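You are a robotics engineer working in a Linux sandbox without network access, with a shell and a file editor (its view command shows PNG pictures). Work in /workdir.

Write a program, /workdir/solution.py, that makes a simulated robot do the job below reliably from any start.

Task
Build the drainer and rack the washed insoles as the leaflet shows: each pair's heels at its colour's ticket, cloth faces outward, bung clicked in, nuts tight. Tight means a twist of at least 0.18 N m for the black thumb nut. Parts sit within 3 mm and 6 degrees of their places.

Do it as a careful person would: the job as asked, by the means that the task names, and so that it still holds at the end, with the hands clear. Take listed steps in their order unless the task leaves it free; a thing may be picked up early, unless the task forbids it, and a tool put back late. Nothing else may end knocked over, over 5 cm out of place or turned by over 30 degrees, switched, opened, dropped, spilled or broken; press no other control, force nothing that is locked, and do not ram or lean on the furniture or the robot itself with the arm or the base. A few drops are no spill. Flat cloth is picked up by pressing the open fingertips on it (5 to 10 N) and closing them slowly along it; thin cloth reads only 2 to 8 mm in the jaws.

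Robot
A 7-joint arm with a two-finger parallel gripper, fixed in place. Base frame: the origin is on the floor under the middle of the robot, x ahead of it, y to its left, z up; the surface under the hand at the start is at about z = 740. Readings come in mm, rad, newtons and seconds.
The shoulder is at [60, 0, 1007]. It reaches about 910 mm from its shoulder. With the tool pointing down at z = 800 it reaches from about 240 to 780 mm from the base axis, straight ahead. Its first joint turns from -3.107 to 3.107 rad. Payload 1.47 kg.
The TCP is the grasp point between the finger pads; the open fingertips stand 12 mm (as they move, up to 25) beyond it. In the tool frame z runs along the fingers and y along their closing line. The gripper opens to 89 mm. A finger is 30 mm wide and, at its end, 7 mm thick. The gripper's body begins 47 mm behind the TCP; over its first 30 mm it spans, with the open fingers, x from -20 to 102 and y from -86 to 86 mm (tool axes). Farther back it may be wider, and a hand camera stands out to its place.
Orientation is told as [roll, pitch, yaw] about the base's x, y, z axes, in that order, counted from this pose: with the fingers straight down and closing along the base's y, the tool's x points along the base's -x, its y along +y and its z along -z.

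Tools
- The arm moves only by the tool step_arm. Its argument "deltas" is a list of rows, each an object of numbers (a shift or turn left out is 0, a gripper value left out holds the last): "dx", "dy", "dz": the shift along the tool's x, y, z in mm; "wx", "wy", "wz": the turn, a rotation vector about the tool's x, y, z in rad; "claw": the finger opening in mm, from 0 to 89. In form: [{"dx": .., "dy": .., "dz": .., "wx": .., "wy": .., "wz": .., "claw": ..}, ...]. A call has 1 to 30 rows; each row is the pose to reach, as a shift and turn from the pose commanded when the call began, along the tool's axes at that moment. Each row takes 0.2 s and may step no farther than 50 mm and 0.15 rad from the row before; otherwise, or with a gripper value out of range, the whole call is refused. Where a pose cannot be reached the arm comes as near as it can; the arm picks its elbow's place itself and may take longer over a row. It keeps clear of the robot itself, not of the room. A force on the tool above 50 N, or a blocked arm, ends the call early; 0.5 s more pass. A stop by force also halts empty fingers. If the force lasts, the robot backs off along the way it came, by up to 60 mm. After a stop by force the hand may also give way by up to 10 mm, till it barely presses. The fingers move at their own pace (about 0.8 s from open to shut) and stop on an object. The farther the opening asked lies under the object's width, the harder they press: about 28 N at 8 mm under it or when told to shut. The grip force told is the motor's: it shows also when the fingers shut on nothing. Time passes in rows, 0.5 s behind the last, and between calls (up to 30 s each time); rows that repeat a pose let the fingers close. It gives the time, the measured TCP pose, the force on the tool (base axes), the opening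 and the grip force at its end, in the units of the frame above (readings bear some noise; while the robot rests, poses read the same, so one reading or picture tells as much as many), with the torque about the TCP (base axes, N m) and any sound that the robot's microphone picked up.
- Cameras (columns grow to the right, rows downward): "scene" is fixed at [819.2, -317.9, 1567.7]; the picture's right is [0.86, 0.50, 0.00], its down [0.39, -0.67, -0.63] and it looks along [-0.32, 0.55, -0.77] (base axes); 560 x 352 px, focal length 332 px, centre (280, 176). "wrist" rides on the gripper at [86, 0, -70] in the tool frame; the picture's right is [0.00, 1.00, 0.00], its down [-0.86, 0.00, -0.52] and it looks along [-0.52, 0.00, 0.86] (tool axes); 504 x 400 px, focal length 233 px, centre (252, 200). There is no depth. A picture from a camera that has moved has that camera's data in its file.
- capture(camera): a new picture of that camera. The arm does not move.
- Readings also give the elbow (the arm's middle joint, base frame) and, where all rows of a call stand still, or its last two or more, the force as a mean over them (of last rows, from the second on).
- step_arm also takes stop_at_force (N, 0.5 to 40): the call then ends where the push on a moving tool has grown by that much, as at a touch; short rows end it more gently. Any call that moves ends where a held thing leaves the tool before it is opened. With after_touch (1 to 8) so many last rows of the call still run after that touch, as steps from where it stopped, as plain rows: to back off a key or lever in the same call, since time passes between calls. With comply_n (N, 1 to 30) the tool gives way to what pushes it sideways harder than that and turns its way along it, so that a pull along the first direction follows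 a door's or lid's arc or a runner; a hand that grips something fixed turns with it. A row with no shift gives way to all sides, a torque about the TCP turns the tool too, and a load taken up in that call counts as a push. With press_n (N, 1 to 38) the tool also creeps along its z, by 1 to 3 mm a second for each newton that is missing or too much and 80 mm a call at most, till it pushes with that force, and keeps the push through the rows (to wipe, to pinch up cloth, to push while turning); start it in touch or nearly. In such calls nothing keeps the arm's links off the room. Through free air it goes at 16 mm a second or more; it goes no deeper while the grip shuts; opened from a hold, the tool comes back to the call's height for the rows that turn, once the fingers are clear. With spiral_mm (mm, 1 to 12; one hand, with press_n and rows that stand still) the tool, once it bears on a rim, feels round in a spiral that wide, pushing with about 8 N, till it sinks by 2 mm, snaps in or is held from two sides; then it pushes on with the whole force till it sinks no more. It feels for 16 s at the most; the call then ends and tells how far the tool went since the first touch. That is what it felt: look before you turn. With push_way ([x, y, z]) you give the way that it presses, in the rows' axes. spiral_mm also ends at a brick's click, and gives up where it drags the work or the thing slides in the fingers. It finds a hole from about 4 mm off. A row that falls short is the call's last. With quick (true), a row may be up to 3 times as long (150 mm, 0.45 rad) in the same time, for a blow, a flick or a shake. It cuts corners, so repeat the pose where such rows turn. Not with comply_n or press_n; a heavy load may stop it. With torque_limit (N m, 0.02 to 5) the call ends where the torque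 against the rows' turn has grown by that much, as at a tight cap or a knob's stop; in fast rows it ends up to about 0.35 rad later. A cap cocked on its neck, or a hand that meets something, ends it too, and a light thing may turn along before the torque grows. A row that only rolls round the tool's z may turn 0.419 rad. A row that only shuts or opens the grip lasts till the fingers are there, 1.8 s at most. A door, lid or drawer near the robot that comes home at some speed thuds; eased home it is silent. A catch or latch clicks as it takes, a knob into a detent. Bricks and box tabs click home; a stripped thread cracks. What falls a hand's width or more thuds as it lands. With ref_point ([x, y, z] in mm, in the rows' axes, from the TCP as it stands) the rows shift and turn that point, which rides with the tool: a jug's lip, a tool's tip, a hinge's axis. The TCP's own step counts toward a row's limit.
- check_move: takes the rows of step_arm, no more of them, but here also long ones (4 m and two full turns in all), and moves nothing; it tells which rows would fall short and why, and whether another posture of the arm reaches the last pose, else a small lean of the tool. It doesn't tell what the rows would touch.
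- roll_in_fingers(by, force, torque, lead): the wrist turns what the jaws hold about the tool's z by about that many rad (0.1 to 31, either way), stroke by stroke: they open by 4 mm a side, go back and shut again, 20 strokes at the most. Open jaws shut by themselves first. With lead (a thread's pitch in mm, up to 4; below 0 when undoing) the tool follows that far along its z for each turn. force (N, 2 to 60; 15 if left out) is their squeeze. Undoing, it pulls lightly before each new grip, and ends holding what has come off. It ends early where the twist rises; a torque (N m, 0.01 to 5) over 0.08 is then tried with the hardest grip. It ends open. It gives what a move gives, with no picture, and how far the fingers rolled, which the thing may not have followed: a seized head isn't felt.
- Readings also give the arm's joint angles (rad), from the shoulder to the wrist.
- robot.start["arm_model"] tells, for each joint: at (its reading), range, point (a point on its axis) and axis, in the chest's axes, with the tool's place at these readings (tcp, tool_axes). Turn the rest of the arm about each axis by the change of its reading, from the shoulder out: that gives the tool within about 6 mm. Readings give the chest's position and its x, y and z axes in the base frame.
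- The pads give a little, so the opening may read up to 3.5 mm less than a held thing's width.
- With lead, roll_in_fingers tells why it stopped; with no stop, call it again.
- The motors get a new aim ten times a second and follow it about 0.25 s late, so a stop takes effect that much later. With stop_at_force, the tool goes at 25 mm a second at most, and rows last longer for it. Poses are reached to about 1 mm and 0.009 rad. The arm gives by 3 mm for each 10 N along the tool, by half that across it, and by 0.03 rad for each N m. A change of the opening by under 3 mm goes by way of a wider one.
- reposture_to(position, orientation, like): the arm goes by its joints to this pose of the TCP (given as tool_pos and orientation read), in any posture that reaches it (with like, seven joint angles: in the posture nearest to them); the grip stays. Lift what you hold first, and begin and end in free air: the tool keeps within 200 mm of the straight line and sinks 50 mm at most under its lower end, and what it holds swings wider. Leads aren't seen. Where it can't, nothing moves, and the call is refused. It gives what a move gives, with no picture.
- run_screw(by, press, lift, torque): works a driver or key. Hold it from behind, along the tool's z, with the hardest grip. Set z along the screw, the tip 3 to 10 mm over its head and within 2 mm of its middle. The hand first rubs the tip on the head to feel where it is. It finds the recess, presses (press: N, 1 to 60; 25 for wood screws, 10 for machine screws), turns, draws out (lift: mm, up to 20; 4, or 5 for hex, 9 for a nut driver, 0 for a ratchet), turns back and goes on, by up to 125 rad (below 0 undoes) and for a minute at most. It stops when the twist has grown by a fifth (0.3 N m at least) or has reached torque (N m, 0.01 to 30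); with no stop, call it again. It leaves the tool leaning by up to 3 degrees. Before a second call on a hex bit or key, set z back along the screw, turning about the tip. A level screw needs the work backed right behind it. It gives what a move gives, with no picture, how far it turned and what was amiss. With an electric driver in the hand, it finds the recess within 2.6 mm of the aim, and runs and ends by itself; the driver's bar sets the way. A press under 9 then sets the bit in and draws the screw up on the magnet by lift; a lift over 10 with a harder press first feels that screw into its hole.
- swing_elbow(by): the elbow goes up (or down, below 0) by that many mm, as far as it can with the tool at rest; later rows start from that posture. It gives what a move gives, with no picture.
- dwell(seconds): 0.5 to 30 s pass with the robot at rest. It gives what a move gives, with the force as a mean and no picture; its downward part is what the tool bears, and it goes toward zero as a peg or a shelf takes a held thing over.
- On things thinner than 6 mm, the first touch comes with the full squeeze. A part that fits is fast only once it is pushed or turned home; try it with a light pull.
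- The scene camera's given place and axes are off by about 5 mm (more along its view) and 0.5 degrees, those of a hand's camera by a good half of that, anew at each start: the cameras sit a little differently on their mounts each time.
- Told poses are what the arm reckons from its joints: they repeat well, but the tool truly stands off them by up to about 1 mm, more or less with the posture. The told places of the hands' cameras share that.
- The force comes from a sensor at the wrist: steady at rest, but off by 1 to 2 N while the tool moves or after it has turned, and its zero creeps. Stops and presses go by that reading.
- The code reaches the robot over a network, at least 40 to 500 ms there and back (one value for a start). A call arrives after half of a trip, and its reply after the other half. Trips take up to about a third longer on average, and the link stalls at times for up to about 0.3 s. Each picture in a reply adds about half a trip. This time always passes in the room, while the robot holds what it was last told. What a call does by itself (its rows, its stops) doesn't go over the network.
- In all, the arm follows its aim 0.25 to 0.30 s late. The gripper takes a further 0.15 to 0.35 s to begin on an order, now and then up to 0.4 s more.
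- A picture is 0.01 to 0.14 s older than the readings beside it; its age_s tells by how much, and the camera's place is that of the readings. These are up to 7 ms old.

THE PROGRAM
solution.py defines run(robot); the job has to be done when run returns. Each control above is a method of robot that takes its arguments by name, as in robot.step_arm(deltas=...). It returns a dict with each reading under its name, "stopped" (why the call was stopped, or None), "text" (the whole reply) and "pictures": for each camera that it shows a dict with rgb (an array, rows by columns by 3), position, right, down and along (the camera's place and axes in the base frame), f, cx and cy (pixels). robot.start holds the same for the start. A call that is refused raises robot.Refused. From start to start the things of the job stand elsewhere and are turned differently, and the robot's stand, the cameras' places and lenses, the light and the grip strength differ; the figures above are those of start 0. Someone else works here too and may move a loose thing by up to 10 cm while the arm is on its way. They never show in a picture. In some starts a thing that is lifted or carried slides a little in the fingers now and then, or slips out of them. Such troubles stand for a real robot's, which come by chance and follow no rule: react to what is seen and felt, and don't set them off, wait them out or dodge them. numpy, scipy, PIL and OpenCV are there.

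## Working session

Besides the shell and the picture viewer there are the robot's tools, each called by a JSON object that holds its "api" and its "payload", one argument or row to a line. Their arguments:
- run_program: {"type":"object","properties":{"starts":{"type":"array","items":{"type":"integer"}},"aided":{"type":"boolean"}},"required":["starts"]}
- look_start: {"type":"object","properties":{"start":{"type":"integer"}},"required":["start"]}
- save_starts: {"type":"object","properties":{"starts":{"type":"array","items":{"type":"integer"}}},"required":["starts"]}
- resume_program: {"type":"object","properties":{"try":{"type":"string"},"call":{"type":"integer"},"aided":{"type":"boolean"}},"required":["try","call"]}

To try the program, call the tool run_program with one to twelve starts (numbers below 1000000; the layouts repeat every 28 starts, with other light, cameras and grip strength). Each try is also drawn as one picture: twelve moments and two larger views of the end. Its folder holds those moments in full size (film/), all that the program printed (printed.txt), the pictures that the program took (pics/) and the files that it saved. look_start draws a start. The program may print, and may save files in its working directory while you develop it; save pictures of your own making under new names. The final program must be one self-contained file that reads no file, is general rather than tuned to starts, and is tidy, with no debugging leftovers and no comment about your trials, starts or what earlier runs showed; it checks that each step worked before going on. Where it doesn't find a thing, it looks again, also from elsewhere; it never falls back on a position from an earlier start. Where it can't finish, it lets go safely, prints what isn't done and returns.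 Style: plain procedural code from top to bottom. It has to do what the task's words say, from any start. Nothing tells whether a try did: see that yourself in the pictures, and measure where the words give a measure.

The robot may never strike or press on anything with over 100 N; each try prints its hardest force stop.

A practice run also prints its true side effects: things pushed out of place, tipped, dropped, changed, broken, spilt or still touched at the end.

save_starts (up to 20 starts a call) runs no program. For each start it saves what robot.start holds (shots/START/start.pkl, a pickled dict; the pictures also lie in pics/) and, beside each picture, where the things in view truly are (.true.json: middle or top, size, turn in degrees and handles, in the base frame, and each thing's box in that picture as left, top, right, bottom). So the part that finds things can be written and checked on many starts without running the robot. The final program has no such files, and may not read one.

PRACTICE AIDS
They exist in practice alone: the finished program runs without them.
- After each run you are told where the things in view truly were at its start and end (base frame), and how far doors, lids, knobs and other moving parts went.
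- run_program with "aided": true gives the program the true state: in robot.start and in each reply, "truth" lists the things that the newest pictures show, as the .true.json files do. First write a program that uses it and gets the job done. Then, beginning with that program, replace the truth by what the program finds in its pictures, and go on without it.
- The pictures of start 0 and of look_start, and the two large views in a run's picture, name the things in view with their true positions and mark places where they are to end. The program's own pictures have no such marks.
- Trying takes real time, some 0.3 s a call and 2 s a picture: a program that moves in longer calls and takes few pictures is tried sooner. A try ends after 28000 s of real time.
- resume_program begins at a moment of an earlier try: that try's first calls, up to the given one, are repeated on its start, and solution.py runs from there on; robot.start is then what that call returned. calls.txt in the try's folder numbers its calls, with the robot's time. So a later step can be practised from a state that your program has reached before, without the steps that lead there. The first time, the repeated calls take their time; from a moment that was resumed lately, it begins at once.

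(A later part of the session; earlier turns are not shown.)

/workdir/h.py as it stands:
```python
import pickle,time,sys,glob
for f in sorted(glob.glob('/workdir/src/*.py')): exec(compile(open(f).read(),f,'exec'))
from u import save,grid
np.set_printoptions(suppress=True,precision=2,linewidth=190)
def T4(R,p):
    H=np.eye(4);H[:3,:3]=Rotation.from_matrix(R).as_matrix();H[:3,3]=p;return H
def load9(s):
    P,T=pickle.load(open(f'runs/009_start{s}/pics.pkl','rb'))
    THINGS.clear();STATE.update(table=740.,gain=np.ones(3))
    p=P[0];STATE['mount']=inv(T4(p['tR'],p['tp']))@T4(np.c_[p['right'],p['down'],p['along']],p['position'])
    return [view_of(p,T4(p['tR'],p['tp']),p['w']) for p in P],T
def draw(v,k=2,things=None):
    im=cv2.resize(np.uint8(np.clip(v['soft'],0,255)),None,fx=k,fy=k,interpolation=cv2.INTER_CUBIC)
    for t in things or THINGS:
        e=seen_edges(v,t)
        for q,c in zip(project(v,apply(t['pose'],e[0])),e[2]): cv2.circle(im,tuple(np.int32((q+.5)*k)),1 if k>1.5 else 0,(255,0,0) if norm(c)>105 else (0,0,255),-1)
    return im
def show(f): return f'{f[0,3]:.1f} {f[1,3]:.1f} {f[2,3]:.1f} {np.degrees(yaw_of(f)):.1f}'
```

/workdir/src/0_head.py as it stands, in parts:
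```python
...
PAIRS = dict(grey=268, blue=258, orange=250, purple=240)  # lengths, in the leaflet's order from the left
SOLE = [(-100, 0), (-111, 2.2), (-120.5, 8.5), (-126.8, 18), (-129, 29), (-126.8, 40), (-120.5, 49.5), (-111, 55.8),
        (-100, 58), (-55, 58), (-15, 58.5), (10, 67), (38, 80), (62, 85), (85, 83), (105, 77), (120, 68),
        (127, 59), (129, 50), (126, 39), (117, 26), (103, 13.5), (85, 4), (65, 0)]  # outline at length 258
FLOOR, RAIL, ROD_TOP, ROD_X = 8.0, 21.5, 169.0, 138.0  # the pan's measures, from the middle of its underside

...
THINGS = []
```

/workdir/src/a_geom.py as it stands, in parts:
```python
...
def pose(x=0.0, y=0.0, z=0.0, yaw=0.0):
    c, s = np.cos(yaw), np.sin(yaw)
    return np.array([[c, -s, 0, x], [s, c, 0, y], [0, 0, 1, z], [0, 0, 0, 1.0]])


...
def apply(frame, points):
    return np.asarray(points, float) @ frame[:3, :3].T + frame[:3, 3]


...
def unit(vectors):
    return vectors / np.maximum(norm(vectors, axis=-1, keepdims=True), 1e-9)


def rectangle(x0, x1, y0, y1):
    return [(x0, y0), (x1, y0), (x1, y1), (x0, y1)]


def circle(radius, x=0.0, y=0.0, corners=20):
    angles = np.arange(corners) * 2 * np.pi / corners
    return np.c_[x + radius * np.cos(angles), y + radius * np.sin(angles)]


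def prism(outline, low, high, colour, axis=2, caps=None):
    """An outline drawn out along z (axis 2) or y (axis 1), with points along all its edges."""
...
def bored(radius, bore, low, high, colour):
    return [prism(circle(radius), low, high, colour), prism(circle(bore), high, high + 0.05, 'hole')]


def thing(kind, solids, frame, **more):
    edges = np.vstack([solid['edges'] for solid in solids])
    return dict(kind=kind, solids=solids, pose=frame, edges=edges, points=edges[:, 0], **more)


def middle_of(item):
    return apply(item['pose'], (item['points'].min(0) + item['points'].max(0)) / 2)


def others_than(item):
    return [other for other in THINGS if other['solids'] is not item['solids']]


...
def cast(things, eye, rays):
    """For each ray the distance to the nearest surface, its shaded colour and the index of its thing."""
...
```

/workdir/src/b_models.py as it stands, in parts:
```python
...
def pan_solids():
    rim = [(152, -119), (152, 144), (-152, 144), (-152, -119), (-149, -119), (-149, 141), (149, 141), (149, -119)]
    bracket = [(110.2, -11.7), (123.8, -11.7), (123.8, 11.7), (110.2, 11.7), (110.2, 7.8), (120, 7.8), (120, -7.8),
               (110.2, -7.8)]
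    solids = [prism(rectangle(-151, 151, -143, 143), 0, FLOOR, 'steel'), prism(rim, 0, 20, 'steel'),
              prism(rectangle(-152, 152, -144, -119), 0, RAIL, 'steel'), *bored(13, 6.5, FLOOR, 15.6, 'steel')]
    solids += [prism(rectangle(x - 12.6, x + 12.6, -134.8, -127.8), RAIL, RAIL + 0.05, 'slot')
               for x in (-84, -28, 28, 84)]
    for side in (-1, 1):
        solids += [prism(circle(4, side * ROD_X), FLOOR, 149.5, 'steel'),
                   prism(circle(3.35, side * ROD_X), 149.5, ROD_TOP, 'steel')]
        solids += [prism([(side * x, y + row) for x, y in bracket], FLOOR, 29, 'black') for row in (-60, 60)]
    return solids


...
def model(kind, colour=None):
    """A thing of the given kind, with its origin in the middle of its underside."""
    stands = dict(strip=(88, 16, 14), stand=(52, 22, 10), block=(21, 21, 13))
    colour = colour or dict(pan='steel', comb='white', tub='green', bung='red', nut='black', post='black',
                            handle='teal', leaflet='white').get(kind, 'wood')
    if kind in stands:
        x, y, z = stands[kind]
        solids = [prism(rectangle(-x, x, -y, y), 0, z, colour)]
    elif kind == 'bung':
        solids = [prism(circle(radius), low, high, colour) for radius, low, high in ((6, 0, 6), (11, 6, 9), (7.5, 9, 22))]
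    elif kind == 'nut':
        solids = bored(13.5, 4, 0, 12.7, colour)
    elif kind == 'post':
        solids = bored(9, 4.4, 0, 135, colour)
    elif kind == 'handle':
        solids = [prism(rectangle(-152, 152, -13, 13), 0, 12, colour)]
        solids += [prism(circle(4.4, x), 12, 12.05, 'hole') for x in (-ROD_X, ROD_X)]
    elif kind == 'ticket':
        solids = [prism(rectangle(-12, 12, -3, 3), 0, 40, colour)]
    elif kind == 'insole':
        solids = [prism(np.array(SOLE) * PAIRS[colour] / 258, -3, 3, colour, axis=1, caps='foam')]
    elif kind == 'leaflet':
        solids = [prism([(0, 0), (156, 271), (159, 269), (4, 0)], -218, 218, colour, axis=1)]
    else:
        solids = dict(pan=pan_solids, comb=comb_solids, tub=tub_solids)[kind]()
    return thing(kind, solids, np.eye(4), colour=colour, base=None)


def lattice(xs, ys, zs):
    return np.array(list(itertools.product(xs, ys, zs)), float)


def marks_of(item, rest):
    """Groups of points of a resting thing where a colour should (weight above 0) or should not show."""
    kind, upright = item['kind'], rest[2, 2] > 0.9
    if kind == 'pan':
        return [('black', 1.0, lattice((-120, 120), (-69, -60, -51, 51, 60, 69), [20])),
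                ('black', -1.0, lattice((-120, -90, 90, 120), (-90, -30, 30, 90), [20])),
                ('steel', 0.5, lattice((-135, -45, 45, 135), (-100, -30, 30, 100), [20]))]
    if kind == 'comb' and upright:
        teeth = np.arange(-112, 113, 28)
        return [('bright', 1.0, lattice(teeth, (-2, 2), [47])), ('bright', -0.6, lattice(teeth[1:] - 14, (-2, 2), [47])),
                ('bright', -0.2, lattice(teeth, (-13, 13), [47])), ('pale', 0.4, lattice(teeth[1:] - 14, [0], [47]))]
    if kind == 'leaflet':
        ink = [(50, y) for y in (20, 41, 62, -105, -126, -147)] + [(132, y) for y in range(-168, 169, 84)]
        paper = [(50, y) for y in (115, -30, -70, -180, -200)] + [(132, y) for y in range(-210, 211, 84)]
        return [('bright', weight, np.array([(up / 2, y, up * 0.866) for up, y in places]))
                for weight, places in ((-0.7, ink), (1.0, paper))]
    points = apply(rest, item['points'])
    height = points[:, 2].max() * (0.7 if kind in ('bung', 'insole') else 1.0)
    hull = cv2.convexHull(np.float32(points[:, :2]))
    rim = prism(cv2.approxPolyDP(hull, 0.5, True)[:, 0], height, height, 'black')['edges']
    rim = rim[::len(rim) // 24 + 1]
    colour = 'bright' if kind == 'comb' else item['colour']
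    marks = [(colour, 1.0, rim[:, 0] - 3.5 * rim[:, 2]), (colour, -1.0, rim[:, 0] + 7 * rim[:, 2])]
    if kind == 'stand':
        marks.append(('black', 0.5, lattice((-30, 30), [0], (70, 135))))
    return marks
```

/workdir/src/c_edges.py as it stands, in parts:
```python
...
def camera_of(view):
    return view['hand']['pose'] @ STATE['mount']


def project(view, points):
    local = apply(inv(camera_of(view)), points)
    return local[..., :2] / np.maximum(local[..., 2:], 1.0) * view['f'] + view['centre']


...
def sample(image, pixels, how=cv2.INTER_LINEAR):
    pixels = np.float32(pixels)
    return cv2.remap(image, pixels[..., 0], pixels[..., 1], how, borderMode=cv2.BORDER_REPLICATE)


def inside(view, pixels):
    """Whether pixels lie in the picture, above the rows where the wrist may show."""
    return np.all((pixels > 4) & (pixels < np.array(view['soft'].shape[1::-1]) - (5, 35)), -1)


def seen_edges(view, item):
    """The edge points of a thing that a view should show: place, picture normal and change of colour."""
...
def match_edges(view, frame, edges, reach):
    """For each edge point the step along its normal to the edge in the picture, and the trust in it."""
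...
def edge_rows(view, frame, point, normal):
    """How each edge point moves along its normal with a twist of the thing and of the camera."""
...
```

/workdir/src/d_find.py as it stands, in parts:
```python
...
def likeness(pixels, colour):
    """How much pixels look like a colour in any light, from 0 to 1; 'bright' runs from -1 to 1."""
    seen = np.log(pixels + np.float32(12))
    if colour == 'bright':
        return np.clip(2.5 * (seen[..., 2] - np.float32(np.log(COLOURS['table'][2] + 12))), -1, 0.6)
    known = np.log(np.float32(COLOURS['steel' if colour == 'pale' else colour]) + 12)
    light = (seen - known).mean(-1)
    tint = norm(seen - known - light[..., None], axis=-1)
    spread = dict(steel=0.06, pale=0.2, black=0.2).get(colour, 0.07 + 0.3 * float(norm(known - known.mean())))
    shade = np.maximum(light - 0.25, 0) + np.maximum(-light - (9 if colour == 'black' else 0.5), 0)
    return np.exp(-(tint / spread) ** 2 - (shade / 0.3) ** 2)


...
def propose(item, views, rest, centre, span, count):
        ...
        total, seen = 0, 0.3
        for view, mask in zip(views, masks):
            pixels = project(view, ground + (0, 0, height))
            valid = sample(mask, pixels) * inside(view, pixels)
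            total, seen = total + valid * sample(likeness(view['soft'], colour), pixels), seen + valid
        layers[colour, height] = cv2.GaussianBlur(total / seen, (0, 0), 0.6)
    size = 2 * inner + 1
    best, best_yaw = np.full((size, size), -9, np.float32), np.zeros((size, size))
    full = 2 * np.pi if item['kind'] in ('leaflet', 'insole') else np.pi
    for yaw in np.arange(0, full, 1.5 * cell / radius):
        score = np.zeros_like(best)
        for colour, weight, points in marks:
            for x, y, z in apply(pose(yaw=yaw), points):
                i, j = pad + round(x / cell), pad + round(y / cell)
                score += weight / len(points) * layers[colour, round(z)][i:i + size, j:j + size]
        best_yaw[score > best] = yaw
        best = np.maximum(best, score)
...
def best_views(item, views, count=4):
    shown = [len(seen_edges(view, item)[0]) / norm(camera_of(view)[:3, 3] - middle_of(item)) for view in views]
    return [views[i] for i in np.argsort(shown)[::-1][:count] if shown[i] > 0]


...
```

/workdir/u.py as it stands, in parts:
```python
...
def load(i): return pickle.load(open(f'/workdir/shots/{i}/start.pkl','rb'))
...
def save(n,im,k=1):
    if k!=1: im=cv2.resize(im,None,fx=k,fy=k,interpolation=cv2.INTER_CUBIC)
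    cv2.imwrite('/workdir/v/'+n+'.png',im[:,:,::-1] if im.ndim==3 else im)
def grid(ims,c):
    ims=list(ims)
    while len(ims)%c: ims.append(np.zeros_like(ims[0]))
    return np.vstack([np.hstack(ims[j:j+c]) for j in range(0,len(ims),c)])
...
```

View /workdir/v/a.png

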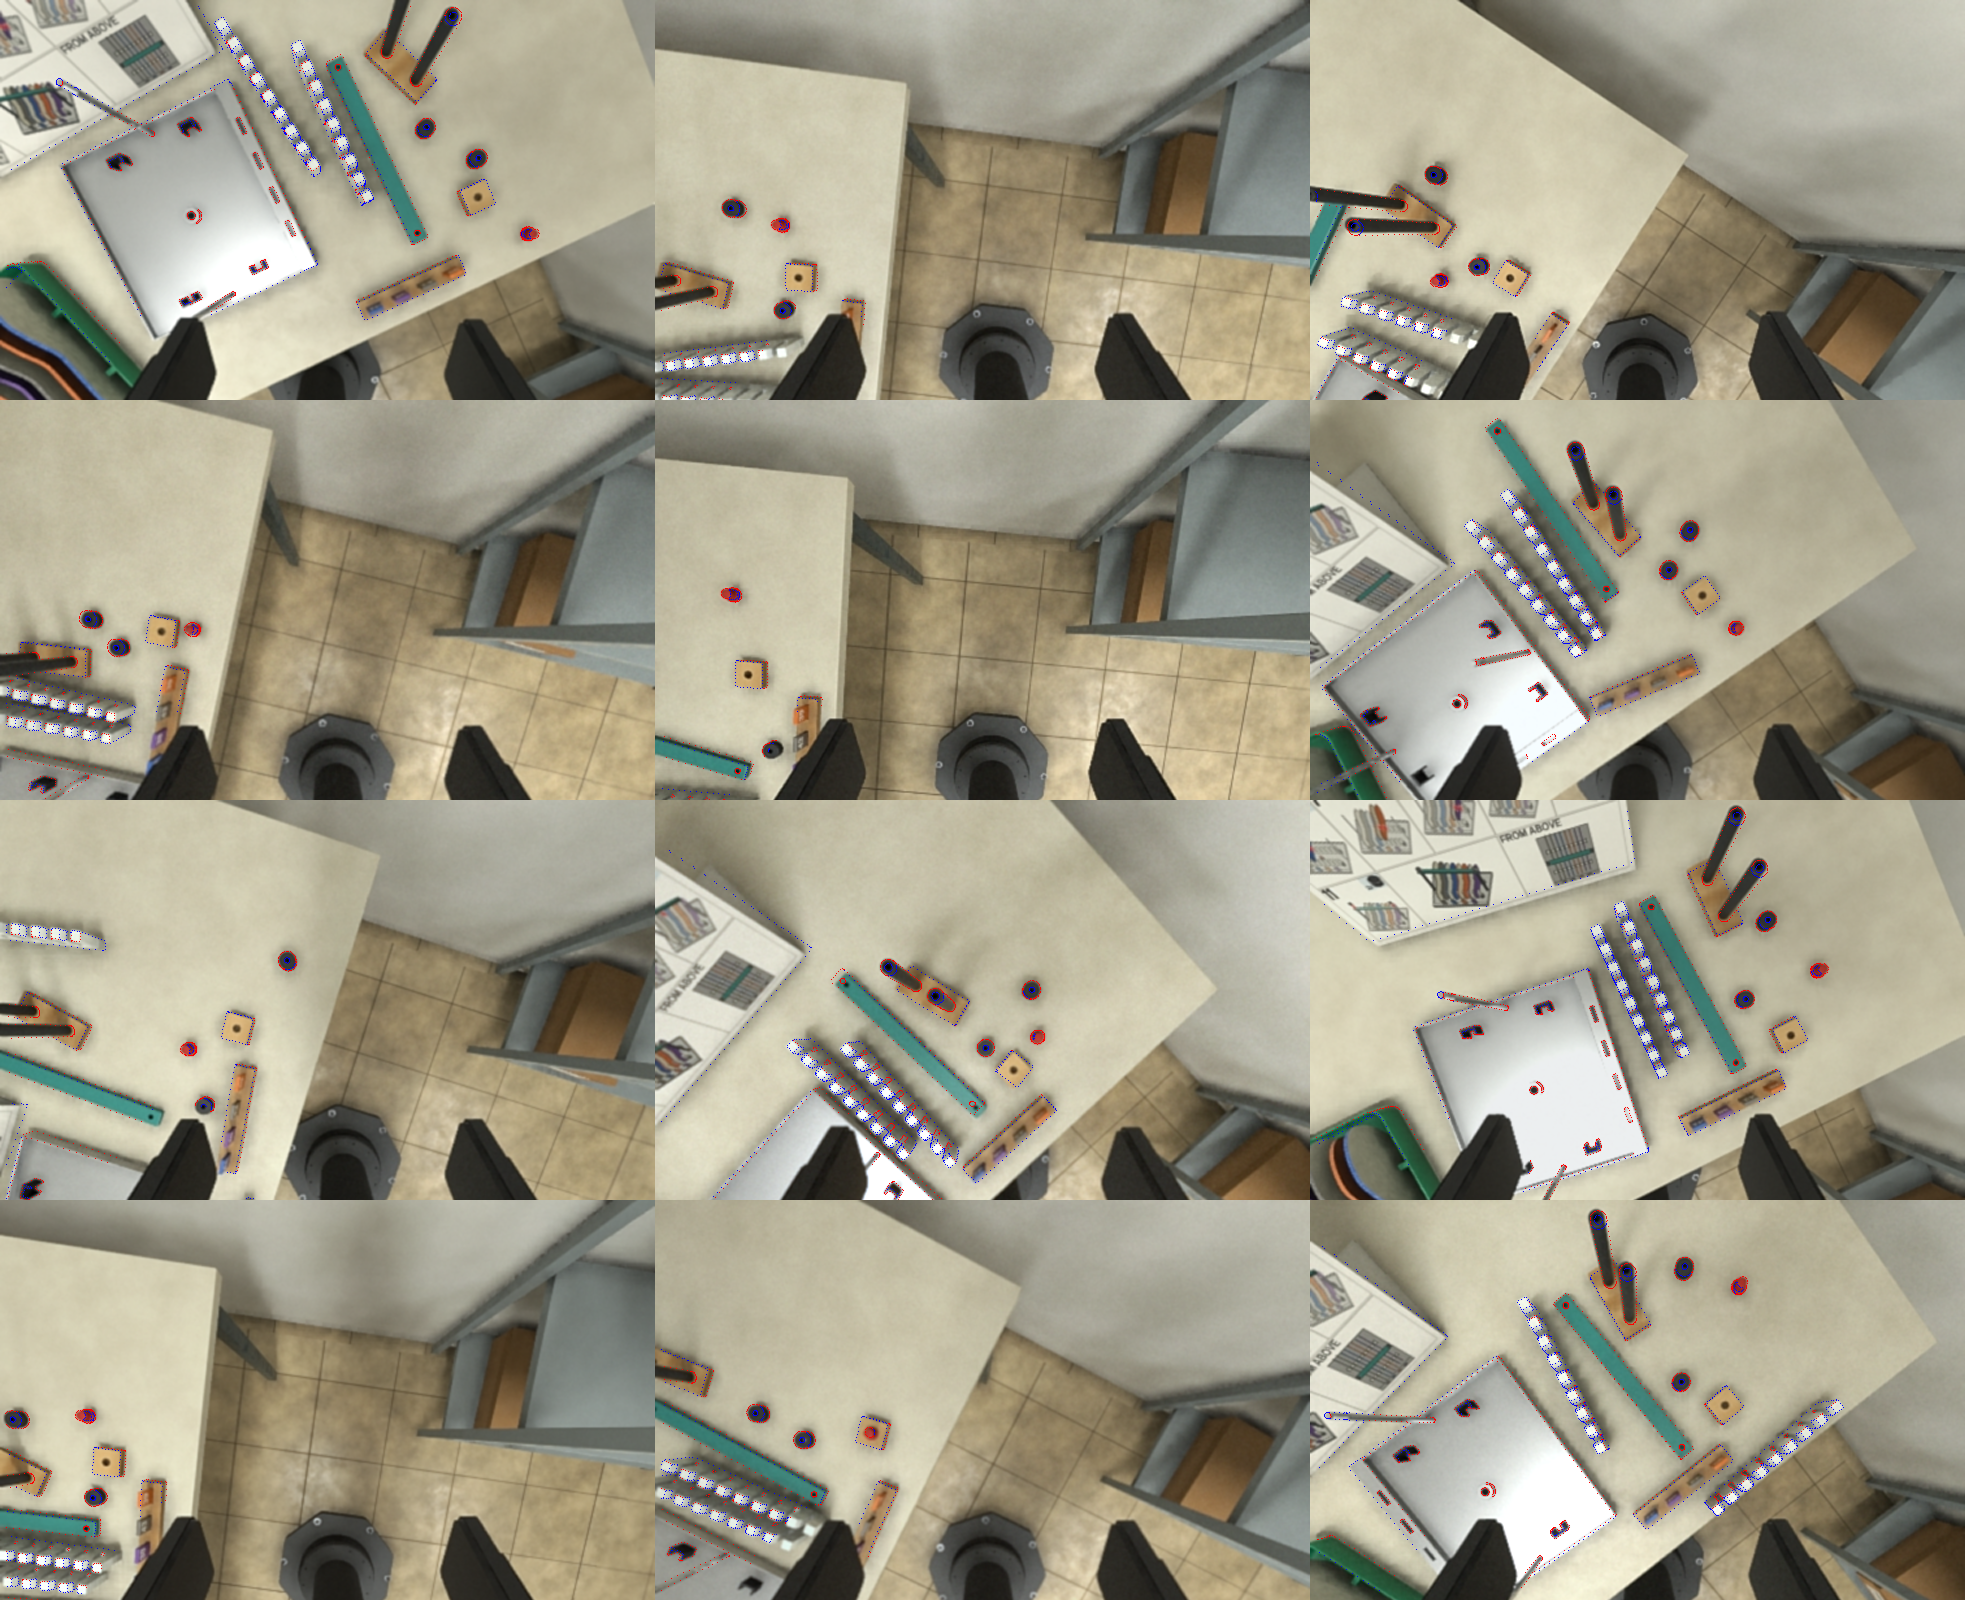

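```bash
cd /workdir && python - <<'EOF'
s=open('src/b_models.py').read()
a=s.index("    hull = cv2.convexHull");b=s.index("    if kind == 'stand':\n        marks")
s=s[:a]+'''    hull = cv2.approxPolyDP(cv2.convexHull(np.float32(points[:, :2])), 1.0, True)[:, 0]
    corners = np.c_[hull, np.full(len(hull), height)]
    sides = np.roll(corners, -1, 0) - corners
    rim = np.vstack([corners + part * sides for part in (0.2, 0.5, 0.8)])
    outward = np.tile(unit(np.cross(sides, (0, 0, 1))), (3, 1))
    colour = 'bright' if kind == 'comb' else item['colour']
    marks = [(colour, 1.0, rim - 3.5 * outward), (colour, -1.0, rim + 6 * outward)]
'''+s[b:]
open('src/b_models.py','w').write(s)
s=open('src/d_find.py').read()
s+='''def colours_at(item, views, points):
    """The colours that the views show at those of a thing's points that nothing hides."""
    colours = [np.zeros((0, 3), np.float32)]
    for view in views:
        eye, places = camera_of(view)[:3, 3], apply(item['pose'], points)
        depth = cast([item, view['hand']] + others_than(item), eye, unit(places - eye))[0]
        shown = inside(view, project(view, places)) & (depth > norm(places - eye, axis=1) - 1)
        colours.append(sample(view['soft'], project(view, places)[None])[0][shown])
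    return np.vstack(colours)


def sort_by_colour(kind, holder, places, colours, views):
    """Add the things that stand at the holder's places, each with the colour that shows there."""
    spots = lattice((-7, 0, 7), (-3, 3), (30, 36))
    costs = np.zeros((len(places), len(colours), 2))
    for j, colour in enumerate(colours):
        item = model(kind, colour)
        if kind == 'insole':
            spots = item['points'][(item['points'][:, 2] > 50) & (item['points'][:, 1] > 2.9)] * (1, 0, 1)
        for i, turn in itertools.product(range(len(places)), (0, 1)):
            item['pose'] = holder['pose'] @ places[i] @ pose(yaw=turn * np.pi)
            alike = likeness(colours_at(item, views, spots), colour)
            costs[i, j, turn] = -alike.sum() / (len(alike) + 1)
    items = []
    for i, j in zip(*linear_sum_assignment(costs.min(2))):
        frame = holder['pose'] @ places[i] @ pose(yaw=costs[i, j].argmin() * np.pi)
        items.append(dict(model(kind, colours[j]), pose=frame, base=holder))
    THINGS.extend(items)
    STATE['costs'] = costs #DEV
    return items


def cloth_side(insole, views):
    """Above 0 where the cloth, which is darker and more coloured than the foam, faces along the insole's y."""
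    faces = [colours_at(insole, views, lattice(range(45, 91, 9), [y], (54, 59, 64))) for y in (-3, 3)]
    if min(map(len, faces)) < 5:
        return 0.0
    darkest = [np.log(np.median(face, 0).min() + 12) for face in faces]
    return darkest[0] - darkest[1]


'''
open('src/d_find.py','w').write(s)
EOF
cat > t2.py <<'EOF'
exec(open('h.py').read())
def state(s):
    V,T=load9(s);g,STATE['mount'],th=pickle.load(open(f'/tmp/s{s}.pkl','rb'))
    for v in V:v['soft']*=g
    for k,p in th: THINGS.append(dict(model(k),pose=p))
    return V,T,{t['kind']:t for t in THINGS}
if __name__=='__main__':
 for s in map(int,sys.argv[1:]):
    V,T,K=state(s)
    fit(K['tub'],V[17:20],(5,3))
    ins=sort_by_colour('insole',K['tub'],[pose(0,y,8) for y in range(-98,99,28)],list(PAIRS)*2,V[17:20]);c=STATE['costs']
    o=f'{s} '+''.join(i['colour'][0] for i in ins)+f' {-c.min((1,2)).max():.2f} turn margin {np.min([np.ptp(c[i,c[i].min(1).argmin()]) for i in range(8)]):.2f}'
    ag=[fit(i,V[17:20],(4,2),(5,2,.01,.03,1e-5,.03),i['pose']) for i in ins]
    o+=f' ag {min(ag):.2f} cloth {np.array([cloth_side(i,V[17:20]) for i in ins])}'
    e=np.array([min((apply(inv(i['pose']),t['centre']) for t in T if i['colour']+' insole' in t['name']),key=norm) for i in ins]);o+=f' ex {e[:,0]}'
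    tk=sort_by_colour('ticket',K['strip'],[pose(x,0,4) for x in (-66,-22,22,66)],list(PAIRS),best_views(K['strip'],V[1:17]))
    o+=' '+''.join(i['colour'][0] for i in tk)+f' {-STATE["costs"].min((1,2))} {max(min([norm(middle_of(i)-t["centre"]) for t in T if i["colour"]+" ticket" in t["name"]]+[99])%99 for i in tk):.1f}'
    print(o,flush=True)
    pickle.dump([(i['colour'],i['pose']) for i in ins],open(f'/tmp/i{s}.pkl','wb'))
EOF
export OMP_NUM_THREADS=1; python t2.py 0 1 2 3 4 5 > /tmp/a & python t2.py 6 7 8 9 10 11 > /tmp/b; wait; cat /tmp/a /tmp/b
cat > t3.py <<'EOF'
__name__='x';exec(open('t2.py').read())
from scipy.spatial import cKDTree
def refine(G,make,jobs,mount=True,its=(2,1.5,1.5),prior=.5):
    K=list(G)
    for reach in its:
        A=np.eye(len(K))*prior;b=np.zeros(len(K));ags=[]
        for job in jobs:
          THINGS[:]=job['things'];STATE['mount']=job['mount']
          for it in job['items']:
            it.update(thing(it['kind'],make(type('g',(),G),it),it['pose']));dE={}
            for k in K:
                for e in(1e-3,-1e-3):
                    m=thing('',make(type('g',(),{**G,k:G[k]+e}),it),None)['points']
                    if m.shape==it['points'].shape:break
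                dE[k]=(m-it['points'])/e
            sl=job['slack'];ms=(3,3,3,.006,.006,.006) if mount else (1e-6,)*6
            ags.append(fit(it,job['views'],(reach,),sl,it['pose'],ms));job['mount']=STATE['mount'];kt=cKDTree(it['points'])
            H=np.diag(np.r_[.5/np.r_[sl,ms]**2,np.zeros(len(K))]);g=np.zeros(12+len(K))
            for v in job['views']:
                e=seen_edges(v,it)
                if len(e[0])<3: continue
                st,w=match_edges(v,it['pose'],e,reach);w=w/(1+(3*st/reach)**2)*np.where(norm(e[2],axis=1)>105,1,.25);Jo,Jc=edge_rows(v,it['pose'],e[0],e[1]);idx=kt.query(e[0])[1]
                J=np.c_[Jo,Jc,np.array([np.sum(Jo[:,:3]*dE[k][idx],1) for k in K]).T];H+=J.T@(J*w[:,None]);g+=J.T@(w*st)
            X=H[12:,:12]@inv(H[:12,:12]);A+=H[12:,12:]-X@H[:12,12:];b+=g[12:]-X@g[:12]
        for k,d in zip(K,np.linalg.solve(A,b)):G[k]+=d
    print(round(np.mean(ags),3),{k:round(float(v),2) for k,v in G.items()})
def panm(g,it):
    pan=[prism(rectangle(-g.px+1,g.px-1,-g.py+1,g.py-1),0,8,'steel'),prism(rectangle(-g.rx2,g.rx2,-g.py2,-g.ry),0,g.rail,'steel'),
     prism([(g.px,-g.ry),(g.px,g.py),(-g.px,g.py),(-g.px,-g.ry),(-g.px+g.wall,-g.ry),(-g.px+g.wall,g.py-g.wall),(g.px-g.wall,g.py-g.wall),(g.px-g.wall,-g.ry)],0,g.rim,'steel'),*bored(g.br,g.hr,8,g.boz,'steel')]
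    for s in(-1,1):
        pan+=[prism(rectangle(s*x-g.sx,s*x+g.sx,-g.sy-g.sw,-g.sy+g.sw),g.rail,g.rail+.05,'slot') for x in(28,g.s2)]
        pan+=[prism(circle(g.rr,s*138,0,16),8,g.tz,'steel'),prism(circle(g.tr,s*138,0,16),g.tz,169,'steel')]
        pan+=[prism([(s*a,y+b) for a,b in((g.b0,-g.bo),(g.b2,-g.bo),(g.b2,g.bo),(g.b0,g.bo),(g.b0,g.bi),(g.b1,g.bi),(g.b1,-g.bi),(g.b0,-g.bi))],8,g.bz,'black') for y in(-g.by,g.by)]
    return pan
jobs=[]
for s in range(12):
    V,T,K=state(s);jobs.append(dict(V=V,K=K,things=list(THINGS),mount=STATE['mount']))
if sys.argv[1]=='pan':
    for j in jobs:j.update(items=[j['K']['pan']],views=j['V'][9:17]+j['V'][2:4],slack=(30,30,.5,2e-3,2e-3,.3))
    for rim,wall in((20,3),(18,2),(22,2)):
      refine(dict(rim=rim,rail=21.5,wall=wall,px=152,rx2=152,py=144,py2=144,ry=119,sy=131.3,sx=12.6,sw=3.5,s2=84,by=60,bi=7.8,bo=11.7,b0=110.2,b1=120,b2=123.8,bz=29,rr=4,tr=3.35,tz=149.5,br=13,boz=15.6,hr=6.5),panm,jobs)
    print([round(j['K']['pan']['pose'][2,3],1) for j in jobs])
    ims=[]
    for j,i in((jobs[1],14),(jobs[5],13)): THINGS[:]=j['things'];STATE['mount']=j['mount'];ims.append(draw(j['V'][i],2)[:640])
    save('a',grid(ims,2))
else:
    for k,G in(('strip',dict(x=88,y=16,z=14)),('stand',dict(x=52,y=22,z=10)),('block',dict(x=21,y=21,z=13))):
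        for j in jobs:THINGS[:]=j['things'];STATE['mount']=j['mount'];j.update(items=[j['K'][k]],views=best_views(j['K'][k],j['V']),slack=ON_TABLE)
        refine(G,lambda g,it:[prism(rectangle(-g.x,g.x,-g.y,g.y),0,g.z,'wood')],jobs,False)
    for s,j in enumerate(jobs):
        j['items']=[dict(model('insole',c),pose=p) for c,p in pickle.load(open(f'/tmp/i{s}.pkl','rb'))];j['things']+=j['items'];j['views']=j['V'][17:20]+j['V'][1:3]+j['V'][9:11];j['slack']=(5,2,.01,.03,1e-5,.03)
    O=np.array(SOLE,float);t=np.roll(O,-1,0)-np.roll(O,1,0);N=unit(np.c_[-t[:,1],t[:,0]]);G={f'n{i}':0. for i in range(2,22)}
    out=lambda g:O+N*np.array([getattr(g,f'n{i}',0) for i in range(len(O))])[:,None]
    refine(G,lambda g,it:[prism(out(g)*PAIRS[it['colour']]/258,-3,3,it['colour'],1,'foam')],jobs[:8],False,(3,2,2,1.5));print(np.round(out(type('g',(),G)),1).tolist())
    def tub(g,it):
        corner = circle(g.r, g.x-g.r, g.y-g.r, 12)[:4]
        rim = np.vstack([corner, corner[::-1] * (-1, 1), -corner, corner[::-1] * (1, -1), corner[:1]])
        return [prism(np.vstack([rim, rim[::-1] * 0.97]), 0, g.z, 'green'), prism(rim[:-1] * 0.97, 0, 8, 'green')]
    for j in jobs:j.update(items=[j['K']['tub']],slack=ON_TABLE)
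    refine(dict(r=17,x=143,y=124,z=40),tub,jobs,False,(3,2,2))
EOF
python t3.py pan > /tmp/a & python t3.py rest > /tmp/b; wait; cat /tmp/a /tmp/b
```

```text
0 bogpogpb 0.62 turn margin 0.39 ag 0.63 cloth [ 0.   -1.01  0.37 -1.01  1.03 -0.93  0.57 -1.45] ex [ 0.86 -0.    1.24 -0.33  0.    0.34 -0.06 -0.25] ogpb [0.54 0.23 0.2  0.12] 1.8
1 bogpogpb 0.12 turn margin 0.05 ag 0.14 cloth [ 0.    0.09 -0.11  0.43 -0.54  1.17 -0.12  0.08] ex [1.33 2.17 1.56 1.81 1.62 1.9  2.92 0.39] ogpb [0.48 0.25 0.19 0.19] 0.6
2 bogpogpb 0.13 turn margin 0.03 ag 0.15 cloth [ 0.    0.76 -0.07  0.27 -0.37  0.9  -0.5  -0.79] ex [ 0.85  0.12  1.31  2.51  3.46  0.54  3.68 -1.23] ogpb [0.41 0.1  0.13 0.15] 0.5
3 bogpogpb 0.10 turn margin 0.03 ag 0.15 cloth [ 0.    1.3   0.23  0.59 -0.12  1.29  0.04 -1.15] ex [ 1.38  1.04  2.94  2.88 -0.06  4.19  2.82 -2.05] ogpb [0.75 0.09 0.14 0.14] 1.6
4 bogpogpb 0.05 turn margin 0.01 ag 0.15 cloth [ 0.    1.11  0.21  0.76 -0.05  1.26  0.02  0.83] ex [-2.49 -1.21  1.5   2.1  -1.24  2.3   2.78  2.54] ogpb [0.69 0.1  0.15 0.16] 1.0
5 bogpogpb 0.71 turn margin 0.45 ag 0.60 cloth [ 0.   -0.62  0.49 -1.01  1.03 -0.61  0.76  0.  ] ex [ 0.57 -0.46  0.92 -0.17 -1.09  0.44 -0.71 -0.62] obpg [0.58 0.09 0.27 0.28] 88.7
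6 bogpogpb 0.22 turn margin 0.01 ag 0.15 cloth [ 0.   -0.73  0.24 -0.96  0.89 -1.31  0.39 -1.09] ex [-0.28  0.58  0.05  0.49 -0.02  1.47 -0.02 -0.12] ogpb [0.62 0.19 0.15 0.15] 0.7
7 bpgopgob 0.65 turn margin 0.36 ag 0.59 cloth [ 0.    0.82 -0.74  1.11 -1.04  0.43 -1.13  0.  ] ex [ 0.28 -0.23  1.05 -0.27 -0.35  1.95  0.42  1.19] obpg [0.52 0.09 0.24 0.33] 88.3
8 bpgopgob 0.71 turn margin 0.40 ag 0.66 cloth [ 0.    0.7  -0.68  0.98 -0.85  0.49 -0.68  0.74] ex [-0.76 -0.6  -0.72 -1.3  -0.66 -0.6  -1.01  0.27] ogpb [0.73 0.07 0.2  0.26] 0.6
9 bogpogpb 0.13 turn margin 0.03 ag 0.17 cloth [ 0.    1.    0.18  0.44 -0.7   1.08 -0.04 -0.16] ex [ 0.5  -0.55  2.04  2.29  2.54  1.48  2.31  0.65] ogpb [0.71 0.09 0.13 0.16] 0.5
10 bogpogpb 0.12 turn margin 0.06 ag 0.12 cloth [ 0.   -0.09 -0.01  0.24 -0.62  0.94 -0.07  0.32] ex [1.79 2.83 2.62 2.56 3.4  2.55 2.   0.85] obpg [0.42 0.13 0.21 0.29] 88.0
11 bogpogpb 0.70 turn margin 0.40 ag 0.64 cloth [ 0.   -0.77  0.42 -0.98  0.98 -0.79  0.71  0.  ] ex [-0.38 -1.44  0.38 -1.01 -0.77 -0.08 -1.41  0.4 ] ogpb [0.78 0.08 0.14 0.12] 0.8
0.69 {'rim': 18.37, 'rail': 21.24, 'wall': 2.49, 'px': 151.92, 'rx2': 151.59, 'py': 144.72, 'py2': 142.59, 'ry': 119.05, 'sy': 131.13, 'sx': 12.44, 'sw': 3.29, 's2': 84.04, 'by': 59.99, 'bi': 7.9, 'bo': 11.62, 'b0': 110.16, 'b1': 120.05, 'b2': 123.71, 'bz': 28.78, 'rr': 3.89, 'tr': 3.52, 'tz': 148.56, 'br': 12.95, 'boz': 14.92, 'hr': 6.38}
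0.691 {'rim': 18.07, 'rail': 21.23, 'wall': 2.07, 'px': 151.67, 'rx2': 151.58, 'py': 144.45, 'py2': 142.6, 'ry': 119.06, 'sy': 131.13, 'sx': 12.44, 'sw': 3.29, 's2': 84.04, 'by': 59.99, 'bi': 7.9, 'bo': 11.62, 'b0': 110.16, 'b1': 120.05, 'b2': 123.71, 'bz': 28.79, 'rr': 3.89, 'tr': 3.52, 'tz': 148.7, 'br': 12.96, 'boz': 14.93, 'hr': 6.39}
0.684 {'rim': 18.69, 'rail': 21.15, 'wall': 2.57, 'px': 152.0, 'rx2': 151.67, 'py': 144.81, 'py2': 142.61, 'ry': 119.09, 'sy': 131.16, 'sx': 12.44, 'sw': 3.29, 's2': 84.06, 'by': 60.0, 'bi': 7.91, 'bo': 11.62, 'b0': 110.18, 'b1': 120.07, 'b2': 123.73, 'bz': 28.72, 'rr': 3.89, 'tr': 3.5, 'tz': 148.15, 'br': 12.95, 'boz': 14.88, 'hr': 6.38}
[np.float64(739.4), np.float64(738.9), np.float64(740.3), np.float64(739.5), np.float64(739.3), np.float64(740.8), np.float64(739.2), np.float64(739.7), np.float64(741.2), np.float64(738.8), np.float64(740.7), np.float64(741.2)]
0.66 {'x': 87.67, 'y': 15.94, 'z': 13.21}
0.576 {'x': 53.34, 'y': 22.06, 'z': 9.02}
0.599 {'x': 20.99, 'y': 20.99, 'z': 12.88}
0.471 {'n2': -1.74, 'n3': -0.42, 'n4': 0.21, 'n5': 0.59, 'n6': 0.8, 'n7': 0.45, 'n8': 0.89, 'n9': 0.17, 'n10': -1.42, 'n11': 1.14, 'n12': 1.23, 'n13': 0.4, 'n14': -0.33, 'n15': 0.27, 'n16': 0.78, 'n17': 0.82, 'n18': 1.0, 'n19': 0.74, 'n20': 1.19, 'n21': 1.3}
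[[-100.0, 0.0], [-111.0, 2.2], [-119.3, 9.7], [-126.4, 18.2], [-129.2, 29.0], [-127.3, 40.2], [-121.1, 50.1], [-111.2, 56.2], [-100.0, 58.9], [-55.0, 58.2], [-14.8, 57.1], [9.6, 68.1], [37.6, 81.2], [62.0, 85.4], [84.9, 82.7], [105.1, 77.2], [120.5, 68.6], [127.7, 59.4], [130.0, 50.0], [126.7, 38.7], [117.9, 25.2], [103.7, 12.4], [85.0, 4.0], [65.0, 0.0]]
0.326 {'r': 17.07, 'x': 142.94, 'y': 123.61, 'z': 40.24}
```

View /workdir/v/a.png

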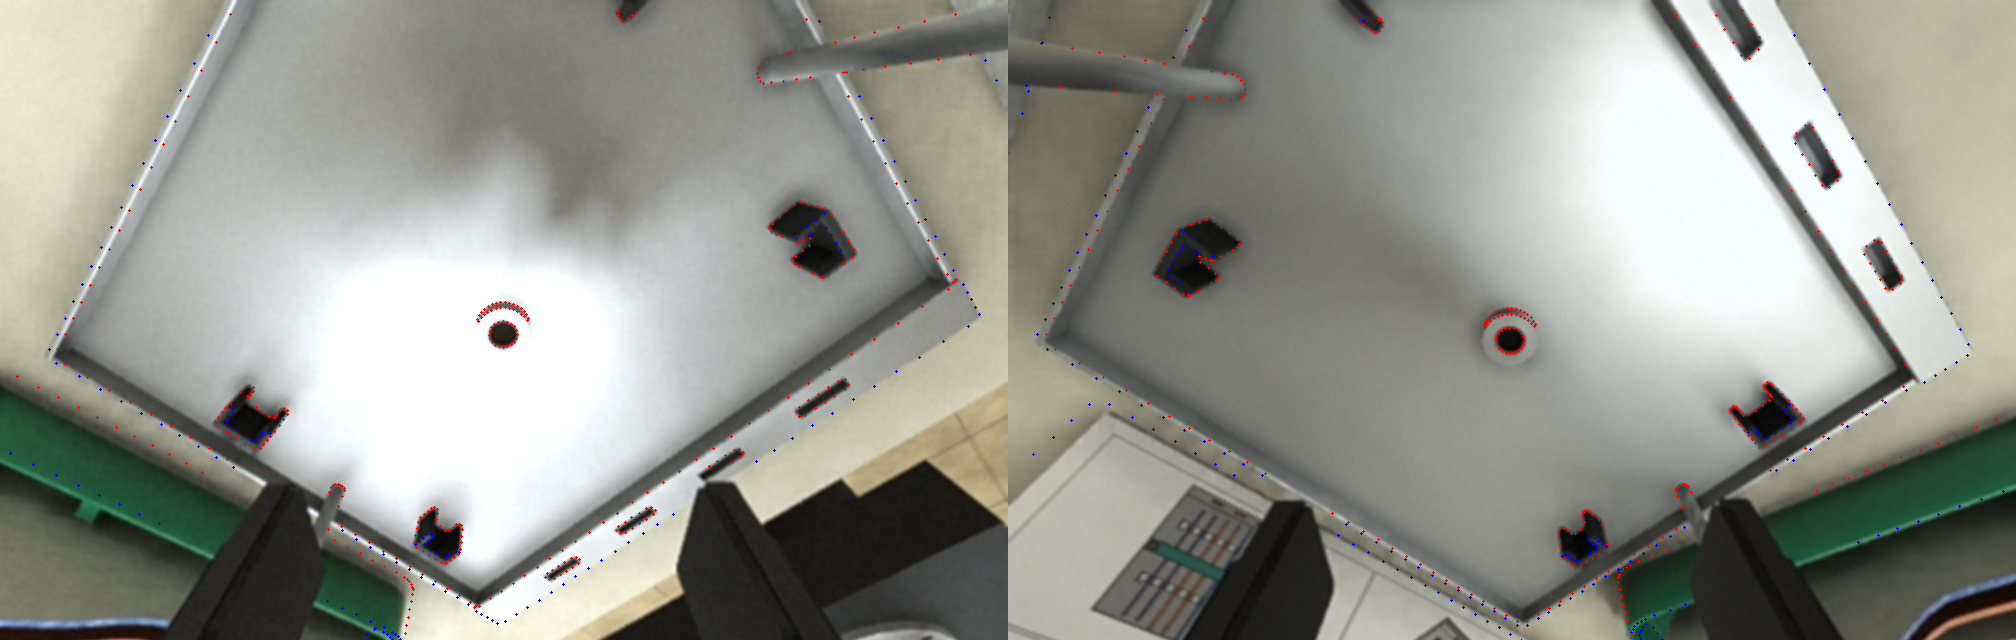

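```bash
cd /workdir && python - <<'EOF'
s=open('src/b_models.py').read()
s=s.replace("(152, 144), (-152, 144), (-152, -119), (-149, -119), (-149, 141), (149, 141), (149, -119)]","(152, 144.6), (-152, 144.6), (-152, -119), (-149.5, -119), (-149.5, 142.2), (149.5, 142.2),\n           (149.5, -119)]")
s=s.replace("prism(rim, 0, 20, 'steel')","prism(rim, 0, 18.2, 'steel')").replace("rectangle(-152, 152, -144, -119)","rectangle(-151.6, 151.6, -142.6, -119)").replace("rectangle(-151, 151, -143, 143)","rectangle(-151, 151, -142, 143)").replace("bored(13, 6.5, FLOOR, 15.6","bored(13, 6.4, FLOOR, 15")
s=s.replace("x - 12.6, x + 12.6, -134.8, -127.8","x - 12.4, x + 12.4, SLOT_Y - 3.3, SLOT_Y + 3.3").replace("circle(4, side * ROD_X), FLOOR, 149.5","circle(3.9, side * ROD_X), FLOOR, 149").replace("circle(3.35, side * ROD_X), 149.5","circle(3.5, side * ROD_X), 149").replace("FLOOR, 29,","FLOOR, 28.8,")
s=s.replace("11.7","11.6").replace("123.8","123.7").replace("7.8)","7.9)").replace("strip=(88, 16, 14), stand=(52, 22, 10)","strip=(88, 16, 13.5), stand=(53.5, 22, 10)")
s=s.replace('''    if kind == 'leaflet':
        ink''','''    if kind == 'tub':
        rows = np.arange(-98, 99, 28)
        return [('green', 1.0, lattice((-141, 141), rows, [38])), ('green', -0.5, lattice((-153, 153), rows, [38])),
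                ('green', 0.5, lattice(rows, (-122, 122), [38])), ('green', -0.5, lattice(rows, (-140, 140), [38])),
                ('edge', 1.0, lattice(range(-90, 0, 20), rows, [65])),
                ('edge', -1.0, lattice(range(-90, 0, 20), rows[1:] - 14, [65]))]
    if kind == 'leaflet':
        ink''')
open('src/b_models.py','w').write(s)
s=open('src/0_head.py').read()
s=s.replace("FLOOR, RAIL, ROD_TOP, ROD_X = 8.0, 21.5, 169.0, 138.0  # the pan's measures, from the middle of its underside","FLOOR, RAIL, SLOT_Y, ROD_TOP, ROD_X = 8.0, 21.2, -131.1, 169.0, 138.0  # from the middle of the pan's underside")
s=s.replace("(-15, 58.5), (10, 67), (38, 80)","(-15, 58), (10, 68), (38, 81)")
open('src/0_head.py','w').write(s)
s=open('src/d_find.py').read()
s=s.replace("in ('leaflet', 'insole') else","in ('leaflet', 'insole', 'tub') else")
s=s.replace('''    known = np.log(np.float32''','''    if colour == 'edge':
        return np.max([likeness(pixels, pair) for pair in PAIRS], 0)
    known = np.log(np.float32''')
open('src/d_find.py','w').write(s)
EOF
cat > t4.py <<'EOF'
__name__='x';exec(open('t2.py').read())
C={}
for s in range(12):
    V,T,K=state(s);seen=set()
    for t in T:
        n=t['name'].split();k=n[-1]
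        if k in('insole','ticket'):
            THINGS.append(dict(model(k,n[-2]),pose=pose(*t['centre'][:2],t['foot_top_z'][0],np.radians(t['yaw']+(90 if k=='insole' else 0)))))
    for it in THINGS:
        k=it['kind']
        P=dict(ticket={'top':lattice((-7,0,7),[0],[40]),'face':lattice((-8,8),(-3,3),(16,24,32,36))},insole={'':it['points'][(it['points'][:,2]>50)&(it['points'][:,1]>2.9)]*(1,0,1)},tub={'':lattice((-143,-138.7,138.7,143),(-60,0,60),(25,32))},handle={'':lattice((-99,0,99),[0],[12])},bung={'':lattice((-3,3),[0],[22])},nut={'':lattice((-9,9),[0],[12.7])},comb={'':lattice((-28,0,28),[0],[48])},block={'':lattice((-15,15),(-15,15),[13])},strip={'':lattice((-44,0,44),(-10,10),[13.5])},pan={'':lattice((-90,0,90),(-90,90),[8])}).get(k,{})
        for n,p in P.items(): C.setdefault((k+n,it['colour']),[]).append(colours_at(it,V[17:20] if k=='insole' else V[1:9],p))
for k,c in C.items():
    c=np.vstack(c);l=np.log(c+12);print(k,np.median(c,0).round(),'light',np.percentile(l.mean(1)-np.median(l.mean(1)),(10,90)),'tint',np.percentile(norm(l-l.mean(1,keepdims=True)-np.median(l-l.mean(1,keepdims=True),0),axis=1),(50,90)))
EOF
python t4.py
```

```text
('pan', 'steel') [196. 199. 194.] light [-0.25  0.34] tint [0.01 0.06]
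('tub', 'green') [19. 78. 51.] light [-0.51  0.54] tint [0.18 0.37]
('strip', 'wood') [170. 138.  98.] light [-0.15  0.12] tint [0.03 0.07]
('handle', 'teal') [ 59. 131. 121.] light [-0.11  0.11] tint [0.02 0.06]
('bung', 'red') [169.  57.  48.] light [-0.12  0.14] tint [0.04 0.13]
('block', 'wood') [195. 161. 108.] light [-0.12  0.1 ] tint [0.02 0.04]
('comb', 'white') [232. 237. 227.] light [-0.1   0.09] tint [0.01 0.02]
('nut', 'black') [56. 56. 53.] light [-0.11  0.18] tint [0.02 0.05]
('insole', 'grey') [116. 114. 106.] light [-0.22  0.15] tint [0.01 0.02]
('tickettop', 'grey') [138. 130. 115.] light [-0.15  0.11] tint [0.02 0.03]
('ticketface', 'grey') [110.  95.  73.] light [-0.24  0.28] tint [0.05 0.11]
('insole', 'blue') [ 69. 107. 161.] light [-0.25  0.19] tint [0.07 0.25]
('tickettop', 'blue') [116. 133. 167.] light [-0.22  0.09] tint [0.05 0.11]
('ticketface', 'blue') [86. 84. 95.] light [-0.23  0.43] tint [0.09 0.2 ]
('insole', 'orange') [195. 114.  60.] light [-0.22  0.17] tint [0.06 0.27]
('tickettop', 'orange') [205. 130.  81.] light [-0.13  0.1 ] tint [0.05 0.12]
('ticketface', 'orange') [153.  99.  58.] light [-0.29  0.25] tint [0.06 0.18]
('insole', 'purple') [109.  83. 138.] light [-0.23  0.14] tint [0.02 0.12]
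('tickettop', 'purple') [137. 110. 146.] light [-0.19  0.12] tint [0.04 0.09]
('ticketface', 'purple') [103.  80.  89.] light [-0.28  0.33] tint [0.08 0.16]
```

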